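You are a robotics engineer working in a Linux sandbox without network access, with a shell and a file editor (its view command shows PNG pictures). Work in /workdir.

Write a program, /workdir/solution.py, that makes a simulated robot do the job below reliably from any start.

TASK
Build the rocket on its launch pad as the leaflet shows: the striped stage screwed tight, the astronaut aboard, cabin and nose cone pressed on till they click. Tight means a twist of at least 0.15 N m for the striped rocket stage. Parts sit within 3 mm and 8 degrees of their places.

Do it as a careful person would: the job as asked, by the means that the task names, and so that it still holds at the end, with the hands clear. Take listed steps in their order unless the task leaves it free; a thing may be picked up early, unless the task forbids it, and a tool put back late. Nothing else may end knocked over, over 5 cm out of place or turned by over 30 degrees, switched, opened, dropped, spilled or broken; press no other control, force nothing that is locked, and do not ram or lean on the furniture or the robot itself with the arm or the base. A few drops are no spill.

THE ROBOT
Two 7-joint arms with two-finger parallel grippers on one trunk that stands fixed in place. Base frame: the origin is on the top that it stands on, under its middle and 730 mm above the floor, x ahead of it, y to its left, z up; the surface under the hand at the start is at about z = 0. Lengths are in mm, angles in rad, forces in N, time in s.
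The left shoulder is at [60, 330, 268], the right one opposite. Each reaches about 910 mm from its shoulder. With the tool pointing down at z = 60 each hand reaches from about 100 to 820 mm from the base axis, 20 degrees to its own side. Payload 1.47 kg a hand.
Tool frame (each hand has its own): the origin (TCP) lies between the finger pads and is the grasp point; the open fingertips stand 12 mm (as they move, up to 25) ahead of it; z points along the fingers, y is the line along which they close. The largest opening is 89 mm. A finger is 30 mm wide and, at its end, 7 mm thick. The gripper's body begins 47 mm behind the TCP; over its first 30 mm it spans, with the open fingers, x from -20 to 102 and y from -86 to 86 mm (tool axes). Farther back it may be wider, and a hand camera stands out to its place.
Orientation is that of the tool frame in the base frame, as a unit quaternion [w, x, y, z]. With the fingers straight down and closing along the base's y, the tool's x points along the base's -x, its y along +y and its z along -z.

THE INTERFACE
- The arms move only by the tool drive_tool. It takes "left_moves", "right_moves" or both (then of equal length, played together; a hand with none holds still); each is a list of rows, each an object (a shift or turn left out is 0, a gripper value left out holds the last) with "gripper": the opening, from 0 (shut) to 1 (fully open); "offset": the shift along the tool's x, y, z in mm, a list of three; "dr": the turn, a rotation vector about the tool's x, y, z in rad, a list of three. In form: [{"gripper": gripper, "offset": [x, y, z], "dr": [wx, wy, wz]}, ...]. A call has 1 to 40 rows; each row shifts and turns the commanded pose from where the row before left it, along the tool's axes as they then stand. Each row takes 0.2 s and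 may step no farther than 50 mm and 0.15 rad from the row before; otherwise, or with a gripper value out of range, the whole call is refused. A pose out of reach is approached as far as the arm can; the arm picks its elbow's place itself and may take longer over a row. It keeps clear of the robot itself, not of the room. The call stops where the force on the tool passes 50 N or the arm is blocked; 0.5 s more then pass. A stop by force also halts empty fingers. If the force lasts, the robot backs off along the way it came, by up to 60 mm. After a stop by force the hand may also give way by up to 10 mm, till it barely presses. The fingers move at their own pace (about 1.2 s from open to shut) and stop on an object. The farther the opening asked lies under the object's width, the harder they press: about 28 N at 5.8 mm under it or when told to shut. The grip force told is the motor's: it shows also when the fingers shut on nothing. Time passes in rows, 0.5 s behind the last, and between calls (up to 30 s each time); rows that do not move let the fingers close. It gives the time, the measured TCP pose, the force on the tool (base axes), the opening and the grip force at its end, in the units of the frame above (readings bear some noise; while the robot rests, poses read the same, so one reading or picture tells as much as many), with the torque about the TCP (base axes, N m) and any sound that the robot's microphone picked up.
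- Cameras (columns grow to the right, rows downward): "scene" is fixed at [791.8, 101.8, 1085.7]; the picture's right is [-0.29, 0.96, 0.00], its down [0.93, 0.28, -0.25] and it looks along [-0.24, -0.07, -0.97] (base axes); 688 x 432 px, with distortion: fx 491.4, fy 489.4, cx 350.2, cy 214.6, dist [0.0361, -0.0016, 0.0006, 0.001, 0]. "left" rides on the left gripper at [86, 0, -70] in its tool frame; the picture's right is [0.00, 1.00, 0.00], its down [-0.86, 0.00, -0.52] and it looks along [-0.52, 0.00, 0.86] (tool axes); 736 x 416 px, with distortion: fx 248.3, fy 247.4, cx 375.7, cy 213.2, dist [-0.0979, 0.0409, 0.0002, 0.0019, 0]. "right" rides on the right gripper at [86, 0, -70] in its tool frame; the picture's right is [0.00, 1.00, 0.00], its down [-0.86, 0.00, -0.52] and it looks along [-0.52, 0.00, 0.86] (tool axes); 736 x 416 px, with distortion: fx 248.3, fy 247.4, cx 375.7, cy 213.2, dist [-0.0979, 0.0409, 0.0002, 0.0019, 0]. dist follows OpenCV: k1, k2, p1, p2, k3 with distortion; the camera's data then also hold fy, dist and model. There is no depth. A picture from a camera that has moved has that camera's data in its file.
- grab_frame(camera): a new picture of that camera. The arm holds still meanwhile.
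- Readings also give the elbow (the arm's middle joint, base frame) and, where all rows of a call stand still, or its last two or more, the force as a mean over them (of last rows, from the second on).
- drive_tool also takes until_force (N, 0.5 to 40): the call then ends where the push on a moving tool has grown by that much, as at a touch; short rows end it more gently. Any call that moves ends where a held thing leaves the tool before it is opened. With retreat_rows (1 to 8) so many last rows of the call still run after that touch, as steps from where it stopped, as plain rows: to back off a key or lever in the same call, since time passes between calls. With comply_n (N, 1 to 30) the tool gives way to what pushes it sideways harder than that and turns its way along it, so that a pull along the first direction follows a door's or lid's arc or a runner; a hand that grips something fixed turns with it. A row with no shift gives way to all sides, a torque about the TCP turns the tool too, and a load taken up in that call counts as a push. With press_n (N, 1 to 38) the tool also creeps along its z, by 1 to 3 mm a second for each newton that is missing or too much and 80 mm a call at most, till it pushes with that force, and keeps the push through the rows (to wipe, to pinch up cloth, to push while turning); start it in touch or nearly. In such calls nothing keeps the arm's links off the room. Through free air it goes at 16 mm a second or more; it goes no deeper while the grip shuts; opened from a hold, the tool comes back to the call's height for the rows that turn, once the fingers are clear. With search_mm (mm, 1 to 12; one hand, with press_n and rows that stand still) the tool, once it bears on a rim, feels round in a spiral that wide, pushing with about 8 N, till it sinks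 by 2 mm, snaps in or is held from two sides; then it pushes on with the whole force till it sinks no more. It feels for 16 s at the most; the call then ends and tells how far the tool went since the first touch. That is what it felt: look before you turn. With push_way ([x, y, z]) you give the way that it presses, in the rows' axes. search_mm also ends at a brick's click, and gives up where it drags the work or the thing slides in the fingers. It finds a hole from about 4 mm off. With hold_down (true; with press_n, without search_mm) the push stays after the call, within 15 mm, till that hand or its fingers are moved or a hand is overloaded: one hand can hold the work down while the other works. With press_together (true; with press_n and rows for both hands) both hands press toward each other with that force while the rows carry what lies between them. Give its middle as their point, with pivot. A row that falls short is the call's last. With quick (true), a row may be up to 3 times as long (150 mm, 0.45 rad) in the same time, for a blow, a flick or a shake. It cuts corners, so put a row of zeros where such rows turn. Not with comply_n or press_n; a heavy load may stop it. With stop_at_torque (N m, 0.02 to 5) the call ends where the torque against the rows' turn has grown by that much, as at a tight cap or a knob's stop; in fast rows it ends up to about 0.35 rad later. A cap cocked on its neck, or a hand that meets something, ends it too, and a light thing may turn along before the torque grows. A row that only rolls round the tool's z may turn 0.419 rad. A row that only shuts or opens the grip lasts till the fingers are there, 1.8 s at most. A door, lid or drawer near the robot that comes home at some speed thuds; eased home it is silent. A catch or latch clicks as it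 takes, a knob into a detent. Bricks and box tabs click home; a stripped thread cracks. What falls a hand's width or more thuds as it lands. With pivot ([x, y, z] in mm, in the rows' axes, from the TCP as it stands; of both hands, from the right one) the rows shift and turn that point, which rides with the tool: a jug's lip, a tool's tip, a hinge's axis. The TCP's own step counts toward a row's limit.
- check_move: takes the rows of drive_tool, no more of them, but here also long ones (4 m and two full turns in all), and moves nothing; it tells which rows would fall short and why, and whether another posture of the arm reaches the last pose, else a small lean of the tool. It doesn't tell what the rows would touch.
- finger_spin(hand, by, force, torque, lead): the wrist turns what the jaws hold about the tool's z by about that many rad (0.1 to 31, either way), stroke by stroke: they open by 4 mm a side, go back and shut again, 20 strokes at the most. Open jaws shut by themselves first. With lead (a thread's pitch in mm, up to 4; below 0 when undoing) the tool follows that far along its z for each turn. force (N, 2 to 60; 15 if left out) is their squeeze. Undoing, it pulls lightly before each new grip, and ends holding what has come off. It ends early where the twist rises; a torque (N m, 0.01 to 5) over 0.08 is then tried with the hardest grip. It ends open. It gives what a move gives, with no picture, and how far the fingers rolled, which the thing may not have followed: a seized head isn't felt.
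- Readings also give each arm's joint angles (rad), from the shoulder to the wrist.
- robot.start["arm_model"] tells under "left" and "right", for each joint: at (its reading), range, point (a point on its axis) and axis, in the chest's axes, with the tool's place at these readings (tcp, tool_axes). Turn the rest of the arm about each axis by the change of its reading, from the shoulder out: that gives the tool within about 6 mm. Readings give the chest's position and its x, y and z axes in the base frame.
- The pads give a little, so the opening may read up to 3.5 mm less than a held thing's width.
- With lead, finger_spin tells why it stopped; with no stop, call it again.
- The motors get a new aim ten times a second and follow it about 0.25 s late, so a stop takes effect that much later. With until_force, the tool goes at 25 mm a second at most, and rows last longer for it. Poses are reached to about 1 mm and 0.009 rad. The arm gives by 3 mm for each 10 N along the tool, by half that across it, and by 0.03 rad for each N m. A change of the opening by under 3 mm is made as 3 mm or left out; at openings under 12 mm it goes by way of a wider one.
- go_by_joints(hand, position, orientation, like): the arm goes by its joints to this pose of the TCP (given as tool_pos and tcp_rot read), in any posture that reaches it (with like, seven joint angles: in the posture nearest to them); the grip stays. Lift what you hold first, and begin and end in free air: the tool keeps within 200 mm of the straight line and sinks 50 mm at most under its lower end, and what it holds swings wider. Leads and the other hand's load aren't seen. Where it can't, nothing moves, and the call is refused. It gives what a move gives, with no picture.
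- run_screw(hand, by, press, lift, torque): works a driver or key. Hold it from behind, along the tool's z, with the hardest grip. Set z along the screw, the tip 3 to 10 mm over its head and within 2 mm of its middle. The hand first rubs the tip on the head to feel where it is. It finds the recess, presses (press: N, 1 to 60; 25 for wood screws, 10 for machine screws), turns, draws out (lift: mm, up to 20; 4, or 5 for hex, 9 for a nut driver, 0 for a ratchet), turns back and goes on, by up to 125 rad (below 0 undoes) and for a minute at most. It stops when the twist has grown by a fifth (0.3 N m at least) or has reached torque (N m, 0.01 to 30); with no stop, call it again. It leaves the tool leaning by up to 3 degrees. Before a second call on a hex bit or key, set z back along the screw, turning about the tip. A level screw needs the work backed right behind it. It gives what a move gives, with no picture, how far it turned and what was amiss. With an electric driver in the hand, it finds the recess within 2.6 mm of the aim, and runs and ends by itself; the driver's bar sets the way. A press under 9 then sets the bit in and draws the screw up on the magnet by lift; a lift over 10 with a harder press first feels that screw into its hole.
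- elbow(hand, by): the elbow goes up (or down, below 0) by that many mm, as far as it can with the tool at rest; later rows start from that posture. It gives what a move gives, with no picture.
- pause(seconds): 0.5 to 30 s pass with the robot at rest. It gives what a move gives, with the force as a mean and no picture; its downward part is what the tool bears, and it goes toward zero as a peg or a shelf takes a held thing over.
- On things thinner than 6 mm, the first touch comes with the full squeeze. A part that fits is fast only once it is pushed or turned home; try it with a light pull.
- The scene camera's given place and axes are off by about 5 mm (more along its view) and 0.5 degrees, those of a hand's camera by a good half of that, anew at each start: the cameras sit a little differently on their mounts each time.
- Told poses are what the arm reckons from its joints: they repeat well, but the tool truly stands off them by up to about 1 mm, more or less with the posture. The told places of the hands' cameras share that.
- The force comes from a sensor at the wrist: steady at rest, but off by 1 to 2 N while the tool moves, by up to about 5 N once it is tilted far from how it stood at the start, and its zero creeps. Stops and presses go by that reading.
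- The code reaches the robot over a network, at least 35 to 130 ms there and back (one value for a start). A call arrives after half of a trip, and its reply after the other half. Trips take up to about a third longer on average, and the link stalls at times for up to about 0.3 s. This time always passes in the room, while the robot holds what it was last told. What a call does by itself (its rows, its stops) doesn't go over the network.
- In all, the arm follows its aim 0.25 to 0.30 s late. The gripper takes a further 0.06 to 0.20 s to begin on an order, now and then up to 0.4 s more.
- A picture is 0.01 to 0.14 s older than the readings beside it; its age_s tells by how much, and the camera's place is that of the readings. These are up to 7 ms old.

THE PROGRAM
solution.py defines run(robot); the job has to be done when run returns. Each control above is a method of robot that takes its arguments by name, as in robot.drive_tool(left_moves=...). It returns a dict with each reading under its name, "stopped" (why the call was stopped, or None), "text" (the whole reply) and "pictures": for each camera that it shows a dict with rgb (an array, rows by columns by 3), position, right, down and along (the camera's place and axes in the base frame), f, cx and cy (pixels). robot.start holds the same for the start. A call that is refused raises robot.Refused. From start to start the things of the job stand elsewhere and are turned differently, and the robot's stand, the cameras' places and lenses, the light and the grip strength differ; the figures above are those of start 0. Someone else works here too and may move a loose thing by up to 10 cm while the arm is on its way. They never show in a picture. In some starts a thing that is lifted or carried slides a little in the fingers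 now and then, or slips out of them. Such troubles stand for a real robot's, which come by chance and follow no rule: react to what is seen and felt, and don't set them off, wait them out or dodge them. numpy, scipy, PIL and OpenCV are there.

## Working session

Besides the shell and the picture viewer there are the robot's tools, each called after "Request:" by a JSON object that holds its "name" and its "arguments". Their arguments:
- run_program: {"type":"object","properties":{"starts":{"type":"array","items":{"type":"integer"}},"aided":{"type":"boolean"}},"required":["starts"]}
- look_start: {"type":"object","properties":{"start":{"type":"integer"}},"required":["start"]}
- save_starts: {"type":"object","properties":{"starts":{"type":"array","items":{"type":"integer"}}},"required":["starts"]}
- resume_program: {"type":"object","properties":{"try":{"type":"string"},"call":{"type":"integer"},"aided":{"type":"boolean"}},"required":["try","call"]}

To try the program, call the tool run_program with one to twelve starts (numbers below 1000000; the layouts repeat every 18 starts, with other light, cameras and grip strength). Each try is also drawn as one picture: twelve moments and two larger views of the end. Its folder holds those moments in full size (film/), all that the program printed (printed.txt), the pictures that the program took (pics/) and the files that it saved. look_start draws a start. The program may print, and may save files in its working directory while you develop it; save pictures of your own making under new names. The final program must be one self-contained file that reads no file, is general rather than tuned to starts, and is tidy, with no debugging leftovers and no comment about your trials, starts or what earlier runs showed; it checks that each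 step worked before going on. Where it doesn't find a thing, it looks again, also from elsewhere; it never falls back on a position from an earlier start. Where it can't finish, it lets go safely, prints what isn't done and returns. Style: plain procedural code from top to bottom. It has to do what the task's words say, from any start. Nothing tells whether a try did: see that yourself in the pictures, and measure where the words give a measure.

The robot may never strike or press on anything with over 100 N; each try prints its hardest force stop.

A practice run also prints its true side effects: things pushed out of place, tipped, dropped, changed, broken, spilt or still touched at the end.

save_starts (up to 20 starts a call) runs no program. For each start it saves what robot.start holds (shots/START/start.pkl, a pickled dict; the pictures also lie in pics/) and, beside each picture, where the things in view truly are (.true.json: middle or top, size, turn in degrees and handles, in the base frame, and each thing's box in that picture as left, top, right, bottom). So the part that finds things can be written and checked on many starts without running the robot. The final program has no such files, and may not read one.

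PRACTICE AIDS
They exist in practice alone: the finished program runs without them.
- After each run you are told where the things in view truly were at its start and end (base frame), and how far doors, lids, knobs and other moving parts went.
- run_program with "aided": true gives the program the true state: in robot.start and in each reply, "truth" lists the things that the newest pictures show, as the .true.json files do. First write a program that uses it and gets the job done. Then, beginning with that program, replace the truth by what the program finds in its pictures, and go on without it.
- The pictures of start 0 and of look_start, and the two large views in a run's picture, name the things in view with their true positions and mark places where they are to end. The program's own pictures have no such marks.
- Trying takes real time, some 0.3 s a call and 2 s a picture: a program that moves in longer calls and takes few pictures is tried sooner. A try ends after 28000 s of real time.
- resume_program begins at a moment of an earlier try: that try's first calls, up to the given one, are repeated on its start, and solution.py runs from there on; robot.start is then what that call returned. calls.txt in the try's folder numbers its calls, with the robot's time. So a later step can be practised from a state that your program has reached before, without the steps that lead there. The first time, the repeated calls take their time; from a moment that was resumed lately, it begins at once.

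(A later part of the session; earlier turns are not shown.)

```bash
cd /workdir && cat src/f_look.py src/g_find.py
```

```text
# ------------------------------------------------------------------------------------- looking

def pose_of(name):
    return STATE["things"][name]["pose"]


def middle_of(name):
    return carry(pose_of(name), STATE["things"][name]["shape"]["middle"])


def note(name, pose):
    STATE["things"].setdefault(name, dict(kind=kind_of(name), shape=SHAPES[kind_of(name)]))["pose"] = pose


def solids(but=(), near=None, within=400):
    """The things that may hide something, as hidden() takes them."""
    return [(thing["shape"], thing["pose"], 0.5) for name, thing in STATE["things"].items()
            if name not in but and (near is None or np.linalg.norm(middle_of(name) - near) < within + thing["shape"]["radius"])]


def sight_fingers(views):
    """Finds roughly how the hands' cameras sit on their mounts, from where the open fingers show dark."""
    steps = np.arange(-9, 9.1, 0.6)
    shifts = np.array(list(itertools.product(steps, steps, 1.3 * steps[::3])))
    for hand in HANDS:
        own = [view for view in views if view["camera"] == hand]
        STATE["mount error"][hand] = np.eye(4)
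        if own:
            image, tool = np.mean([view["rgb"].mean(2) for view in own], 0), own[0]["tool"]
            points = carry(tool, FINGER_POINTS) - (shifts @ own[0]["told"][:3, :3].T)[:, None]
            outside, inside = (sample(image, project(own[0], points + way * FINGER_OUTWARD @ tool[:3, :3].T)) for way in (0.7, -0.7))
            STATE["mount error"][hand] = shift(*shifts[(outside - inside).sum(1).argmax()])


def calibrate(names, views, reaches):
    """Finds how the cameras sit on their mounts, from the open fingers and from flat-standing things
    in their views, along with the places of those things."""
    cameras = sorted({view["camera"] for view in views})
    slack = np.concatenate([[20, 20, 0.7, 0.002, 0.002, 0.5]] * len(names) + [[4, 4, 4, 0.008, 0.008, 0.008]] * len(cameras) + [[0.3] * 3] * len(views))
    gone = np.zeros(len(slack))
    for reach in reaches:
        rows, values = [np.diag(1 / slack)], [-gone / slack]
        for (k, view), (n, name) in itertools.product(enumerate(views), enumerate(names)):
            eye, origin = camera_pose(view), pose_of(name)[:3, 3]
            mount, own = 6 * (len(names) + cameras.index(view["camera"])), 6 * (len(names) + len(cameras)) + 3 * k
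            points, tangents = seen_outline(view, SHAPES[name], pose_of(name), solids([name], origin, 250))
            block, value = edge_rows(view, points + gone[own:own + 3], tangents, reach, origin)
            along, about = block[:, :3], block[:, 3:] + np.cross(origin - eye[:3, 3], block[:, :3])
            row = np.zeros((len(block), len(slack)))
            row[:, 6 * n:6 * n + 6], row[:, own:own + 3] = block, along
            row[:, mount:mount + 6] = -np.hstack([along @ eye[:3, :3], about @ eye[:3, :3]])
            rows.append(row)
            values.append(value)
        for view in (view for view in views if view["camera"] in HANDS):
            eye, mount = camera_pose(view), 6 * (len(names) + cameras.index(view["camera"]))
            block, value = edge_rows(view, carry(view["tool"], FINGER_POINTS), FINGER_TANGENTS @ view["tool"][:3, :3].T, min(reach, 3), eye[:3, 3])
            row = np.zeros((len(block), len(slack)))
            row[:, mount:mount + 6] = -block @ np.kron(np.eye(2), eye[:3, :3])
            rows.append(row)
            values.append(value)
        step = np.linalg.lstsq(np.vstack(rows), np.concatenate(values), rcond=None)[0]
        gone += step
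        steps = step[:6 * (len(names) + len(cameras))].reshape(-1, 6)
        for name, own in zip(names, steps):
            STATE["things"][name]["pose"] = moved(pose_of(name), own, pose_of(name)[:3, 3])
        for camera, own in zip(cameras, steps[len(names):]):
            STATE["mount error"][camera] = STATE["mount error"][camera] @ frame(own[:3], turn(own[3:]))


def visit(hand, choices, least=15):
    """Goes to the easiest of some tool poses. Gives its index, or None if none can be reached."""
    targets, costs = postures(hand, choices, load=load_of(hand), least=least)
    costs += 0.15 * np.abs(targets - joint_angles(hand)).max(1)
    for k in np.argsort(costs)[:5]:
        if np.isfinite(costs[k]) and plan_travel(hand, choices[k], targets[k]):
            travel(hand, choices[k], targets[k])
            return k
    return None


def park(hand):
    """Takes a hand out of the other's way."""
    side = 1 if hand == "left" else -1
    if side * STATE["aim"][hand][1, 3] < 400 or STATE["aim"][hand][2, 3] < 280:
        visit(hand, [pointing_down((x, side * y, z), np.pi + side * 0.3) for x in (340, 400) for y in (430, 480) for z in (320, 380)])


def nearest_hands(point):
    return sorted(HANDS, key=lambda hand: np.linalg.norm(STATE["chest"] + STATE["arms"][hand]["point"][0] - point))


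def look_round(hand, point, stations):
    """Views of a point from stations, each given as its turn from the hand's own side, distance and pitch."""
    facing, views = heading(STATE["chest"] + STATE["arms"][hand]["point"][0] - point), []
    for turned, distance, pitch in stations:
        if visit(hand, [looking_at(point, distance + more, facing + turned * factor, pitch + lean)
                        for more in (0, 45) for factor in (0.75, 1.25) for lean in (-0.15, 0.15)]) is not None:
            views.append(snap(hand))
    return views


# ------------------------------------------------------------------------------------- finding

# The ranges of each paint's warmth (red over blue), tint (green over both) and lightness, as
# logarithms of their ratios to the table's, and of the share of print around it.
PAINTS = {
    "red": dict(warmth=(0.4, 9), tint=(-9, -0.12)),
    "orange": dict(warmth=(0.55, 9), tint=(-0.14, 0.2)),
    "wood": dict(warmth=(0.25, 0.7), tint=(0.0, 0.2)),
    "yellow": dict(warmth=(0.015, 0.9), lightness=(-0.1, 9)),
    "blue": dict(warmth=(-9, -0.4)),
    "glass": dict(warmth=(-9, -0.21)),
    "slate": dict(warmth=(-0.28, -0.115), lightness=(-9, 0.1)),
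    "grey": dict(warmth=(-0.14, -0.035), lightness=(-0.1, 0.35)),
    "steel": dict(warmth=(-0.2, -0.035)),
    "white": dict(warmth=(-0.2, 0.1), lightness=(0.17, 9)),
    "black": dict(lightness=(-9, -0.6)),
    "paper": dict(warmth=(-0.07, 0.12), print=(0.5, 9)),
}

# For each kind of thing: the leans of its axis in which it can rest, the turn about that axis that
# leaves it as it was (0 for any), and the paint that it is first noticed by.
LOOKS = {
    "leaflet": ((0,), 2 * np.pi, "paper"),
    "fin board": ((0,), 2 * np.pi, "slate"),
    "hull board": ((0,), np.pi, "slate"),
    "pad": ((0,), np.pi / 2, "grey"),
    "nozzle": ((0, 1.97, np.pi), 0, "black"),
    "tail": ((0, 1.57, np.pi), np.pi / 2, "white"),
    "fin": ((0, 1.57, -1.57), 2 * np.pi, "red"),
    "ring": ((0, 1.57), 0, "blue"),
    "stage": ((0, 1.57, np.pi), 0, "white"),
    "cabin": ((0, 1.57, np.pi), 0, "blue"),
    "astronaut": ((0, 1.57), 0, "orange"),
    "nose": ((0, 1.85), 0, "red"),
}
FURNITURE = ("leaflet", "fin board", "hull board", "pad")


def cover(view, mask, points):
    """Blacks out in a mask what the hull of some points covers."""
    points = points[carry(inverse(camera_pose(view)), points)[:, 2] > 12]
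    if len(points) > 2:
        cv2.fillConvexPoly(mask, cv2.convexHull(np.clip(project(view, points), -3000, 3000).astype(np.int32)), 0)


def mask_robot(view):
    """Notes which pixels show no arm at all, and which at least not the arm of the other hand."""
    directions = unit([d for d in itertools.product((-1, 0, 1), repeat=3) if any(d)])
    mask = np.ones(view["rgb"].shape[:2], np.float32)
    if view["camera"] in HANDS:
        mask[-40:, 130:-110] = 0
    for hand in sorted(HANDS, key=lambda hand: hand == view["camera"]):
        view["unobstructed"] = mask.copy() if hand == view["camera"] else mask
        (centres,), radii = arm_balls(hand, joint_angles(hand)[None], finger_gap(hand))
        for centre, radius in zip(centres, radii):
            if np.linalg.norm(centre - view["told"][:3, 3]) > radius + 25:
                cover(view, mask, centre + (radius + 2) * directions)
    view["free"] = mask


def gauge_table(views):
    """Notes the table's colour as each camera shows it."""
    grid = np.array(list(itertools.product(range(200, 660, 12), range(-600, 600, 12), [0.0])))
    for camera in {view["camera"] for view in views}:
        colours = []
        for view in (view for view in views if view["camera"] == camera):
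            pixels = project(view, grid)
            colours.append(np.log(sample(view["rgb"], pixels)[:, 0] + 4)[in_picture(view, pixels) & (sample(view["free"], pixels)[:, 0] == 1)])
        colours = np.vstack(colours)
        warmth = colours[:, 0] - colours[:, 2]
        usual = max(warmth[::20], key=lambda value: (np.abs(warmth - value) < 0.02).sum())
        STATE["table"][camera] = np.median(colours[np.abs(warmth - usual) < 0.03], 0)


def in_range(values, low, high, blur):
    return (np.tanh((values - low) / (blur + 0.15 * abs(low))) - np.tanh((values - high) / (blur + 0.15 * abs(high)))) / 2


def paint_map(view, paint):
    """How well each pixel fits a paint, from 0 to 1."""
    if "colours" not in view:
        logs = (np.log(view["rgb"] + 4) - STATE["table"][view["camera"]]).astype(np.float32)
        warmth, bright = logs[..., 0] - logs[..., 2], logs.max(2)
        slate = in_range(warmth, *PAINTS["slate"]["warmth"], 0.012)
        ground = (slate + in_range(warmth, -0.035, 0.035, 0.012)) * view["free"] * (bright > -0.9) + 1e-4
        total, weight = (cv2.blur(cv2.blur(image.astype(np.float32), (91, 91)), (91, 91)) for image in (ground * (bright + 0.25 * slate), ground))
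        ink = (cv2.morphologyEx(bright, cv2.MORPH_BLACKHAT, np.ones((5, 5))) > 0.08) & (bright > -0.7)
        view["colours"] = dict(warmth=warmth, tint=logs[..., 1] - logs[..., ::2].mean(2),
                               print=cv2.blur(cv2.morphologyEx(ink.astype(np.float32), cv2.MORPH_CLOSE, np.ones((37, 37))), (7, 7)),
                               lightness=bright - total / weight + np.clip(view["rgb"].min(2) - 215, 0, 30) / 200)
    if paint not in view:
        view[paint] = np.prod([in_range(view["colours"][key], *limits, 0.04 if key == "lightness" else 0.012)
                               for key, limits in PAINTS[paint].items()], 0).astype(np.float32)
    return view[paint]


def unexplained(view, names):
    """A mask of the pixels that neither the robot nor a known thing takes, save for the named ones and the flat ones."""
    mask = view["free"].copy()
    for name, thing in STATE["things"].items():
        if name not in names and name not in FURNITURE[1:]:
            for piece in thing["shape"]["pieces"]:
                cover(view, mask, carry(thing["pose"], piece["corners"]))
    mask[[0, -1]] = mask[:, [0, -1]] = 0
    return mask


def view_weight(view, points):
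    return (view["focal"][0] / np.maximum(np.linalg.norm(points - view["told"][:3, 3], axis=-1), 200)) ** 2


def paint_scores(shape, poses, views, maps):
    """How much of the right paint the shape would cover in each pose, less the wrong paint."""
    some = slice(240)
    points = shape["spots"][some] @ poses[:, :3, :3].transpose(0, 2, 1) + poses[:, None, :3, 3]
    normals = shape["normals"][some] @ poses[:, :3, :3].transpose(0, 2, 1)
    total = np.zeros(len(poses))
    for view, images in zip(views, maps):
        pixels = project(view, points)
        areas = np.maximum((normals * unit(view["told"][:3, 3] - points)).sum(2), 0) * view_weight(view, poses[:1, :3, 3])
        for paint, image in images.items():
            own = shape["paints"][some] == paint
            if own.any():
                values = sample(image, pixels[:, own])
                if paint == "white":
                    values = np.maximum(values, -np.clip(normals[:, own, 2], 0.3, 1))
                total += (values * areas[:, own]).sum(1)
    return total


def likely_places(kind, views, maps, middle, within):
    """The places where a patch of the shape's main paint and size is seen."""
    shape, paint = SHAPES[kind], LOOKS[kind][2]
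    pitch = shape["radius"] / 8
    steps = np.arange(-within - 3 * shape["radius"], within + 3 * shape["radius"], pitch)
    grid = np.stack(np.meshgrid(middle[0] + steps, middle[1] + steps, 6 + 0.8 * shape["spots"][shape["paints"] == paint, 2].mean()), -1)[:, :, 0]
    heat, weight = 0, 0.1
    for view, images in zip(views, maps):
        values, share = sample(images[paint], project(view, grid)), view_weight(view, grid)
        heat, weight = heat + share * np.maximum(values, 0), weight + share * np.abs(values)
    heat = cv2.GaussianBlur(heat / weight, (0, 0), 2.5)
    heat -= np.max([cv2.morphologyEx(heat, cv2.MORPH_OPEN, line.astype(np.uint8)) for line in (np.ones((1, 29)), np.ones((29, 1)), np.eye(21), np.eye(21)[::-1])], 0)
    peaks = (heat == cv2.dilate(heat, np.ones((9, 9)))) & (heat > 0.03) & (np.linalg.norm((grid - middle)[..., :2], axis=2) < within)
    return grid[peaks][np.argsort(-heat[peaks])[:6]]


def nudged(shape, poses, steps, highest):
    """The poses moved by steps (shift and turn), with the shape's lowest point between the table and a height."""
    result = poses.copy()
    result[:, :3, :3] = Rotation.from_rotvec(steps[:, 3:]).as_matrix() @ poses[:, :3, :3]
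    result[:, :3, 3] += steps[:, :3] + (poses - result)[:, :3, :3] @ shape["middle"]
    lowest = (result[:, 2, :3] @ shape["corners"].T).min(1) + result[:, 2, 3]
    result[:, 2, 3] += np.clip(lowest, 0, highest) - lowest
    return result


def rough_poses(kind, place, views, maps):
    """Nudges every resting pose of a thing at a place toward more of the right paint. Gives scores
    and poses, the best first."""
    shape, (leans, period, _), loose = SHAPES[kind], LOOKS[kind], kind not in FURNITURE
    poses = np.array([shift(*place) @ spin(angle) @ spin(lean, X) @ shift(*-shape["middle"]) for lean in leans
                      for angle in np.arange(0, 2 * np.pi if abs(np.sin(lean)) > 0.1 else max(period, 0.1), np.pi / 6)])
    poses = nudged(shape, poses, np.zeros((len(poses), 6)), 6 * loose)
    ways = np.diag([0.2 * shape["radius"], 0.2 * shape["radius"], 4, 0.13, 0.13, 0.2])[[0, 1, 5, 2, 3, 4][:6 if loose else 3]]
    for scale, count in ((1, 36), (1, 12), (0.7, 8), (0.5, 6), (0.35, 6), (0.25, 5), (0.15, 5), (0.08, 5)):
        steps = np.vstack([np.zeros(6), scale * ways, -scale * ways])
        scores = paint_scores(shape, nudged(shape, np.repeat(poses, len(steps), 0), np.tile(steps, (len(poses), 1)), 12 * loose), views, maps)
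        here, ahead, back = np.split(scores.reshape(len(poses), -1), [1, 1 + len(ways)], 1)
        shares = np.clip((ahead - back) / np.maximum(4 * here - 2 * (ahead + back), 1e-3), -1, 1)
        poses, scores = nudged(shape, poses, scale * shares @ ways, 12 * loose), scores.reshape(len(poses), -1).max(1)
        axes, kept = poses[:, :3, 2] + poses[:, :3, 0] * (period > 2), []
        for k in np.argsort(-scores):
            if all(angle_between(axes[k], axes[other]) > 0.25 for other in kept):
                kept.append(k)
        poses, scores = poses[kept[:count]], scores[kept[:count]]
    return list(zip(scores, poses))


def judge(shape, pose, views, others=()):
    """The evidence for a shape in a pose: all that its edges gather, and the share of its edges and
    paint that the pictures bear out."""
    edges, paints, areas = [], [], []
    for view in views:
        _, distance, clearness = match_edges(view, *seen_outline(view, shape, pose, others), 2)
        edges += list(clearness * np.exp(-(distance / 1.2) ** 2))
        eye, points = camera_pose(view)[:3, 3], carry(pose, shape["spots"])
        facing, pixels = (shape["normals"] @ pose[:3, :3].T * unit(eye - points)).sum(1), project(view, points)
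        seen = (facing > 0.2) & in_picture(view, pixels)
        seen[seen] = ~hidden(points[seen], eye, view["blockers"] + [(shape, pose, 0.6), *others])
        facing *= np.where(shape["paints"] == "white", np.clip(shape["normals"] @ pose[2, :3], 0.25, 1), 1)
        for paint in set(shape["paints"][seen]):
            own = seen & (shape["paints"] == paint)
            paints += list(sample(paint_map(view, paint), pixels[own])[:, 0])
            areas += list(facing[own] * view_weight(view, points[own]))
    painted = np.dot(paints, areas) / (np.sum(areas) + 1)
    return (np.sum(edges) - 0.2 * len(edges)) * painted, np.sum(edges) / (len(edges) + 10) * painted


def sharpen(kind, pose, views, others):
    """Fits a kind of thing to the edges, from a rough pose. Gives the evidence, the share borne out and the pose."""
    shape = SHAPES[kind]
    slack = (20, 20, 0.3, 0.002, 0.002, 0.3) if kind in FURNITURE else (10, 10, 10, 0.3, 0.3, 0.5)
    close = max(view_weight(view, pose[:3, 3]) for view in views) > 1
    pose = fit(shape, pose, views, (12, 8, 5, 3, 2)[0 if kind in FURNITURE else 2 - close:], slack, others=others)
    if LOOKS[kind][1] == np.pi / 2:
        pose = max((pose @ spin(angle) for angle in np.arange(9) * np.pi / 18), key=lambda pose: judge(shape, pose, views, others)[0])
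        pose = fit(shape, pose, views, (3, 2), slack, others=others)
    return (*judge(shape, pose, views, others), pose)


def sightings(name, views, masks, middle, within, others):
    """The best pose of a thing at each place where it may be, with the share of it that is borne out."""
    kind = kind_of(name)
    shape = SHAPES[kind]
    maps = [{paint: (2 * paint_map(view, paint) - 1) * mask for paint in set(shape["paints"])} for view, mask in zip(views, masks)]
    rough = sorted((rough_poses(kind, place, views, maps) for place in likely_places(kind, views, maps, middle, within)), key=lambda poses: -poses[0][0])
    groups = [[pose for score, pose in poses if score > max(0.6 * poses[0][0], 0.15 * rough[0][0][0], 0)] for poses in rough[:4]]
    if name in STATE["things"] and np.linalg.norm(middle_of(name) - middle) < within:
        groups.append([pose_of(name), fit(shape, pose_of(name), views, (12, 8, 5), (10, 10, 0.1, 0.002, 0.002, 0.02), others=others)])
    result = []
    for poses in filter(None, groups):
        place = carry(poses[0], shape["middle"])
        nearby = [solid for solid in others if np.linalg.norm(carry(solid[1], solid[0]["middle"]) - place) < solid[0]["radius"] + shape["radius"] + 100]
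        best = sorted(views, key=lambda view: -view_weight(view, place) * sample(view["free"], project(view, carry(poses[0], shape["spots"]))).mean()
                      * in_picture(view, project(view, place)))[:3 + 2 * (kind in FURNITURE)]
        result.append(max((sharpen(kind, pose, best, nearby) for pose in poses), key=lambda entry: entry[0]))
    return result


def search(names, views, middle, within):
    """Looks for things within a distance of a place. Gives for those found how much is borne out, and the pose."""
    masks, others = [unexplained(view, names) for view in views], solids(names)
    places, found = [], {}
    for row, name in enumerate(names):
        shape = SHAPES[kind_of(name)]
        for _, share, pose in sorted(sightings(name, views, masks, middle, within, others), key=lambda entry: -entry[0]):
            place = carry(pose, shape["middle"])
            column = next((k for k, other in enumerate(places) if np.linalg.norm(other - place) < 0.7 * shape["radius"]), len(places))
            places += [place] * (column == len(places))
            doubted = any(name == other and np.linalg.norm(place - spot) < 20 for other, spot in STATE["not there"])
            found.setdefault((row, column), (share * (0.5 if doubted and within > 150 else 1), pose))
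    gains = [[np.log1p(found.get((row, column), (0,))[0] / 0.05) for column in range(len(places))] for row in range(len(names))]
    return {names[row]: found[row, column] for row, column in zip(*linear_sum_assignment(gains, maximize=True)) if (row, column) in found}
```

```bash
cd /workdir && cat src/h_locate.py src/i_grasp.py
```

```text
# ------------------------------------------------------------------------------------ locating

TABLE_MIDDLE = np.array([420.0, 0.0, 0.0])
LOOK_ALIKES = (("nozzle",), ("stage", "tail"), ("cabin", "ring"), ("nose",), ("astronaut",))

# Rounds of places that each hand looks at, on its own side of the table: x, y and the camera's heading.
LOOKOUTS = (((540, 20, 2.6), (330, 230, -1.57), (520, 340, 3.14)),
            ((680, 160, 3.14), (470, 520, -2.4), (200, 150, -0.6), (470, 200, 1.9)))
CLOSE = ((1.1, 175, 0.1), (-1.1, 175, 0.1))
WIDE = ((0.9, 330, 0.2), (-1.3, 330, 0.2))
ALL_ROUND = ((-1.7, 260, 0.1), (-0.9, 200, 0.35), (0, 215, -0.15), (0.9, 260, 0.4), (1.7, 215, 0.0))


def overview(lookouts):
    """Views of the whole table."""
    views = []
    for hand, side in zip(HANDS, (1, -1)):
        park(other_hand(hand))
        for x, y, yaw in lookouts:
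            if visit(hand, [looking_at((x, side * y, 0), distance, side * yaw, 0.33) for distance in (450, 480)]) is not None:
                views.append(snap(hand))
    park("right")
    return views + [snap("scene")]


def find(names, views, middle, within, least=0.1):
    """Notes the places of the named things that the views show clearly enough. Gives their names."""
    found = {name: pose for name, (share, pose) in search(names, views, middle, within).items() if share > least}
    for name, pose in found.items():
        note(name, pose)
    return list(found)


def survey():
    """Finds the leaflet, the boards, the pad and the parts, and how the cameras sit on their mounts."""
    note("stand", np.eye(4))
    for hand in HANDS:
        drive(hand, shift(z=max(0, 350 - STATE["aim"][hand][2, 3])) @ STATE["aim"][hand])
    views = []
    for lookouts in LOOKOUTS:
        views += overview(lookouts)
        sight_fingers(views)
        gauge_table(views)
        if len([name for names in (FURNITURE[:1], FURNITURE[1:3], FURNITURE[3:]) for name in find(names, views, TABLE_MIDDLE, 680)]) == len(FURNITURE):
            break
    if "pad" not in STATE["things"]:
        raise Trouble("the launch pad is not to be seen")
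    boards = [name for name in FURNITURE[1:3] if name in STATE["things"]]
    for board in boards:
        hand = nearest_hands(middle_of(board))[0]
        views += look_round(hand, middle_of(board), [(0, 380, 0.25)])
        park(hand)
    calibrate(boards + ["pad"], views, (8, 5, 3, 2, 1.5))
    if "fin board" in boards:
        for k, name in enumerate(FINS):
            note(name, pose_of("fin board") @ shift(-84.6, 50 * k - 65, 13))
    for names in LOOK_ALIKES:
        find(names, views, TABLE_MIDDLE, 680)
    study_pad()


def study_pad():
    """Measures the pad, and with it the cameras, from close by and all round."""
    for _ in range(3):
        middle, views = middle_of("pad"), []
        for hand in HANDS:
            park(other_hand(hand))
            views += look_round(hand, middle - 12 * Z, ALL_ROUND)
        if views and find(["pad"], views, middle, 140) and min(judge(SHAPES["pad"], pose_of("pad"), [view])[1] for view in views) > 0.05:
            calibrate(["pad"], views, (5, 3, 2, 2, 1.5, 1.5))
            return
        find(["pad"], overview(LOOKOUTS[0]), TABLE_MIDDLE, 680)
    raise Trouble("the launch pad could not be measured")


def refit(name, views, slack=(20, 20, 20, 0.5, 0.5, 0.5), axes=np.eye(3), reaches=(5, 3, 2, 1.5)):
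    """Moves a thing onto its edges in the views. Gives the share of it that they bear out."""
    thing, others = STATE["things"][name], solids([name], middle_of(name), 150)
    thing["pose"] = fit(thing["shape"], thing["pose"], views, reaches, slack, axes, others)
    return judge(thing["shape"], thing["pose"], views, others)[1]


def measure(name, views):
    """Fits a loose part closely; one that stands nearly upright stands quite so. Gives the share borne out."""
    share = refit(name, views, reaches=(3, 2, 1.5))
    if name not in FINS and angle_between(pose_of(name)[:3, 2], Z) < 0.05:
        note(name, moved(pose_of(name), np.r_[0, 0, 0, turn_vector(swing(pose_of(name)[:3, 2], Z))], middle_of(name)))
        share = refit(name, views, (5, 5, 5, 0.001, 0.001, 0.3), reaches=(2, 1.5))
    return share


def locate(name, attempt):
    """Finds a loose part, looking ever wider till close views bear it out. Gives the hand that looked and its views."""
    kin = [other for group in (*LOOK_ALIKES, (name,) * (name in FINS)) if name in group for other in group if other not in STATE["rocket"]]
    for hand in HANDS:
        set_gap(hand, FULL_GAP)
    last = middle_of(name) * [1, 1, 0] if name in STATE["things"] else None
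    if last is not None and STATE["things"][name].pop("fallen", False):
        del STATE["things"][name]
    for lookouts in (None, WIDE, *LOOKOUTS):
        if lookouts is WIDE and last is not None:
            hand = nearest_hands(last)[0]
            park(other_hand(hand))
            find([name], look_round(hand, last, WIDE) + [snap("scene")], last, 260)
        elif lookouts in LOOKOUTS:
            find(kin, overview(lookouts), TABLE_MIDDLE, 680)
        for _ in range(2):
            if name not in STATE["things"]:
                break
            middle = middle_of(name)
            for hand in nearest_hands(middle)[::-1 if attempt % 3 == 2 else 1]:
                park(other_hand(hand))
                views = look_round(hand, middle, CLOSE)
                if len(views) == len(CLOSE):
                    break
            found = search(kin, views, middle, 130) if views else {}
            for other, (share, pose) in found.items():
                if share > (0.2 if other == name else 0.45):
                    note(other, pose)
            if found.get(name, (0,))[0] <= 0.2:
                STATE["not there"].append((name, middle))
                del STATE["things"][name]
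            elif np.linalg.norm(middle_of(name) - middle) < 30:
                measure(name, views)
                return hand, views
    raise Trouble(f"the {name} is not to be found")


def move_rocket(pose):
    change = pose @ inverse(pose_of("pad"))
    for name in ["pad", *STATE["rocket"]]:
        note(name, change @ pose_of(name))


def track_rocket(views, reaches=(8, 5, 3, 2)):
    """Follows the pad with all that is on it. Tells whether the views bear it out."""
    names = ["pad", *STATE["rocket"]]
    riders = [(STATE["things"][name]["shape"], inverse(pose_of("pad")) @ pose_of(name)) for name in names[1:]]
    others = solids(names, middle_of("pad"), 150)
    pose = fit(SHAPES["pad"], pose_of("pad"), views, reaches, (6, 6, 0.4, 0.001, 0.001, 0.08), others=others, riders=riders)
    group = [(SHAPES["pad"], pose, 0.5)] + [(shape, pose @ offset, 0.5) for shape, offset in riders]
    seen = judge(SHAPES["pad"], pose, views, group[1:] + others)[1] > 0.1
    if seen:
        move_rocket(pose)
    return seen


def find_rocket():
    """Looks for a pad that is no longer where it was, with a free hand."""
    middle = middle_of("pad")
    hand = next(hand for hand in nearest_hands(middle) if not STATE["held"][hand])
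    park(other_hand(hand))
    views = look_round(hand, middle, WIDE)
    masks = [unexplained(view, STATE["rocket"]) for view in views]
    places = sightings("pad", views, masks, middle, 160, [])
    if not places:
        raise Trouble("the launch pad is not to be seen")
    turned = heading(pose_of("pad")[:3, 0])
    move_rocket(shift(*max(places, key=lambda entry: entry[0])[2][:3, 3]) @ spin(turned))
    views = look_round(hand, middle_of("pad"), ((1.1, 280, 0.1), (-1.1, 280, 0.1)))
    if not track_rocket(views, (12, 8, 5, 3, 2, 1.5)):
        raise Trouble("the launch pad could not be measured")
    park(hand)


# ------------------------------------------------------------------------------------ handling

# For each kind of part: its width between the pads; the point that it is put on by and how far the
# fingertips go past that point; and the height on its axis that it is turned over by.
GRIPS = {
    "nozzle": (41.5, (0, 0, 4), 2, 6),
    "tail": (48, (0, 0, 30), 11, 22),
    "fin": (4, (29, 0, 39), 11, None),
    "ring": (52, (0, 0, 5), 3, 5),
    "stage": (48, (0, 0, 36), 12, 30),
    "cabin": (48, (0, 0, 24), 11, 20),
    "astronaut": (16, (0, 0, 37), 6, 19),
    "nose": (55, (0, 0, 13), 8, 12),
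}
APPROACH = 45
FIN_STANCE = spin(-0.58, Y)  # a loose fin stands on its tip and the foot of its rib


def grasp_pose(kind, azimuth):
    """The tool's pose, in the part's frame, that a kind of part is put on with."""
    width, point, bite, _ = GRIPS[kind]
    return pointing_down(point, azimuth) @ shift(z=bite - finger_reach(width))


def turns_of(kind):
    """The turns about its axis that leave a kind of part as it was."""
    return {"fin": np.zeros(1), "tail": np.arange(4) * np.pi / 2}.get(kind, np.arange(16) * np.pi / 8)


def open_grasps(hand, name, grasps, costs):
    """Yields those of some grasps that the hand can make, the easiest first: each one's index and
    cost, the fingers' opening and the posture that the approach starts from."""
    thing = STATE["things"][name]
    width = GRIPS[thing["kind"]][0]
    tools, body = thing["pose"] @ np.array(grasps), np.array([ball for ball in hand_balls(width) if ball[3] > 10])
    fair = np.array([k for k, tool in enumerate(tools) if tool[2, 2] < -0.35 and abs(tool[2, 1]) < 0.4
                     and (depth(thing["shape"], carry(grasps[k], body[:, :3])) + body[:, 3]).max() < 0], int)
    for gap in (width + 16, width + 8)[:2 * bool(len(fair))]:
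        joints, effort = postures(hand, tools[fair] @ shift(z=finger_reach(width) - finger_reach(gap)), gap, spare=[name], least=0.3)
        effort += np.array(costs)[fair] + 6 * np.abs(tools[fair, 2, 1]) + 3 * (1 + tools[fair, 2, 2]) + 3 * (gap < width + 16)
        for k in np.argsort(effort)[:min(12, np.isfinite(effort).sum())]:
            way = straight_way(hand, joints[k], tools[fair[k]] @ shift(z=-APPROACH))
            if way is not None and clearance(hand, way, gap, spare=[name]) > 0.3:
                yield fair[k], effort[k], gap, way[-1]


def plan_mounting(hand, name, seats):
    """The easiest grasp that lets the hand put the part on one of its seats: cost, grasp, opening and posture."""
    kind = kind_of(name)
    azimuths = np.array([0, np.pi]) if kind == "fin" else heading(pose_of(name)[2, :3]) + np.arange(24) * np.pi / 12
    grasps, best = [grasp_pose(kind, azimuth) for azimuth in azimuths], (np.inf,)
    for k, cost, gap, posture in open_grasps(hand, name, grasps, 2.5 * (azimuths > 0) * (kind == "fin")):
        if cost + 0.3 < best[0]:
            cost += postures(hand, [seat @ grasps[k] for seat in seats], GRIPS[kind][0], spare=[name], least=0.3)[1].min()
            best = min(best, (cost, grasps[k], gap, posture), key=lambda plan: plan[0])
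    return best


def free_spots(name):
    """The three places on the boards that are farthest from other parts, for each board."""
    spots = []
    for board, places in (("hull board", itertools.product((-60, 0, 60), (-80, 0, 80))), ("fin board", ((55, -80), (55, 80)))):
        if board in STATE["things"]:
            points = carry(pose_of(board), np.array([(x, y, 12.0) for x, y in places]))
            room = np.min([-depth(thing["shape"], carry(inverse(thing["pose"]), points + 10 * Z))
                           for other, thing in STATE["things"].items() if other not in (name, board)], 0)
            spots += [points[k] for k in np.argsort(-room)[:3] if room[k] > 50]
    return spots


def plan_setting_down(hand, name, grasp):
    """Where to set a part down that is held by a grasp, upright if it can be: the cost and the tool's pose."""
    shape, kind = SHAPES[kind_of(name)], kind_of(name)
    standing = FIN_STANCE @ grasp if name in FINS else grasp
    lean, side = angle_between(standing[:3, 2], -Z), np.sign(standing[2, 0] + 1e-9)
    steady = 0.1 if name in FINS else 0.7 * np.arctan2(shape["corners"][:, 0].max(), shape["middle"][2])
    spots = sorted(free_spots(name), key=lambda spot: np.linalg.norm(spot - STATE["arms"][hand]["point"][0]))[:3]
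    best = np.inf, None
    for left, price in ((0, 0), (steady / 2, 1), (steady, 2), (np.pi / 2, 12)):
        if price < best[0] and abs(lean - left) < 1.2 and left <= lean and spots:
            tools = [pointing_down(spot, yaw, side * (lean - left)) for spot in spots for yaw in np.arange(8) * np.pi / 4]
            corners = carry(inverse(grasp), shape["corners"]) @ tools[0][2, :3]
            tools = [shift(z=-corners.min()) @ tool for tool in tools]
            costs = postures(hand, tools, GRIPS[kind][0] + 14, spare=[name], least=0.3)[1]
            best = min(best, (price + costs.min(), tools[costs.argmin()]), key=lambda plan: plan[0])
    return best


def plan_turning(hand, name):
    """The easiest grasp that lets the hand set a round part down upright elsewhere: cost, grasp, opening and posture."""
    kind = kind_of(name)
    width, _, _, height = GRIPS[kind]
    up = pose_of(name)[2, :3]
    choices = [(heading(up) + azimuth, lean, lift) for azimuth in (np.arange(12) * np.pi / 6 if abs(up[2]) > 0.8 else (0, np.pi))
               for lean in np.arange(-2.6, 2.61, 0.2 + 0.2 * (abs(up[2]) > 0.8)) for lift in (0, 4, 8)]
    grasps = [shift(*lift * up) @ pointing_down(height * Z, azimuth, lean) @ shift(z=min(width / 3, 11) - finger_reach(width))
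              for azimuth, lean, lift in choices]
    best, endings = (np.inf,), {}
    for k, cost, gap, posture in open_grasps(hand, name, grasps, [0.3 * lift + 2 * abs(lean) for _, lean, lift in choices]):
        if cost < best[0]:
            if choices[k][1:] not in endings:
                endings[choices[k][1:]] = plan_setting_down(hand, name, grasps[k])[0]
            best = min(best, (cost + endings[choices[k][1:]], grasps[k], gap, posture), key=lambda plan: plan[0])
    return best


def look_in_hand(hand):
    """Measures how the part sits in the fingers. Gives the view."""
    view, name = snap(hand), STATE["held"][hand]
    thing, tool = STATE["things"][name], view["tool"]
    expected = thing["pose"] = tool @ thing["in hand"]
    ahead, roll = (0.1, 0.004) if name in FINS else (8, 0.1)
    share = refit(name, [view], (ahead, 0.5, 8, 0.02, 0.3, roll), tool[:3, :3], (8, 5, 3, 2, 1.5))
    corners = thing["shape"]["corners"]
    slid = np.abs(project(view, carry(thing["pose"], corners)) - project(view, carry(expected, corners))).max()
    show(f'in hand, share {share:.2f} slid {slid:.1f}', inverse(tool) @ thing["pose"] @ inverse(thing["in hand"]))  # DEV
    if slid < 4:
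        thing["pose"] = expected
        refit(name, [view], (0.3, 0.2, 0.08, 0.004, 0.003, roll), tool[:3, :3], (2.5, 1.5))
    thing["in hand"] = inverse(tool) @ thing["pose"]
    return view


def pick_up(hand, name, views, grasp, gap, posture):
    """Takes a part by a planned grasp, after a last look, and lifts it."""
    thing = STATE["things"][name]
    set_gap(hand, gap)
    travel(hand, thing["pose"] @ grasp @ shift(z=-APPROACH), posture)
    view, before = snap(hand), thing["pose"]
    measure(name, views + [view])
    share = judge(thing["shape"], thing["pose"], [view], solids([name], middle_of(name), 150))[1]
    show(f'last look, share {share:.2f}', thing["pose"], before)  # DEV
    if share < 0.15:
        raise Trouble(f"the {name} is no longer where it was")
    tare(hand)
    drive(hand, thing["pose"] @ grasp @ shift(z=-30), 20)
    drive(hand, thing["pose"] @ grasp, 4, until_force=6)
    if np.linalg.norm((told_pose(hand) - thing["pose"] @ grasp)[:3, 3]) > 3:
        raise Trouble(f"the fingers met something beside the {name}")
    width = set_gap(hand, 0)
    print('   gripped', name, width, STATE["now"][hand + "_gripper_force"])  # DEV
    if not -3.6 < width - GRIPS[thing["kind"]][0] < 3 or width < 1.5:
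        raise Trouble(f"the fingers missed the {name}")
    STATE["held"][hand], thing["in hand"], thing["width"] = name, inverse(grasp), width
    drive(hand, shift(z=35) @ STATE["aim"][hand], 12)
    look_in_hand(hand)


def back_off(hand):
    """Opens the fingers and draws them back."""
    STATE["held"][hand] = None
    set_gap(hand, max(finger_gap(hand) + 14, 20))
    drive(hand, STATE["aim"][hand] @ shift(z=-APPROACH), 15)


def set_down(hand):
    """Sets the held part down on a free place of a board."""
    name = STATE["held"][hand]
    thing = STATE["things"][name]
    _, goal = plan_setting_down(hand, name, inverse(thing["in hand"]))
    if goal is None:
        raise Trouble(f"no free place for the {name}")
    travel(hand, shift(z=25) @ goal)
    tare(hand)
    drive(hand, shift(z=-8) @ goal, 2.5, until_force=3)
    bear_down(hand, 0, 1)
    back_off(hand)
    axis = thing["pose"][:3, 2]
    if axis[2] > 0.7 and name not in FINS:
        thing["pose"] = frame(thing["pose"][:3, 3] * [1, 1, 0] + 12 * Z, swing(axis, Z) @ thing["pose"][:3, :3])


def rearrange(hand, name, views):
    """Moves a part that is badly placed for taking to a free place, upright if it can."""
    for hand in (hand, other_hand(hand))[:2 * (name not in FINS)]:
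        park(other_hand(hand))
        cost, *plan = plan_turning(hand, name)
        print('   turning cost', hand, cost)  # DEV
        if np.isfinite(cost):
            pick_up(hand, name, views, *plan)
            set_down(hand)
            return
    raise Trouble(f"no grasp for the {name}")
```

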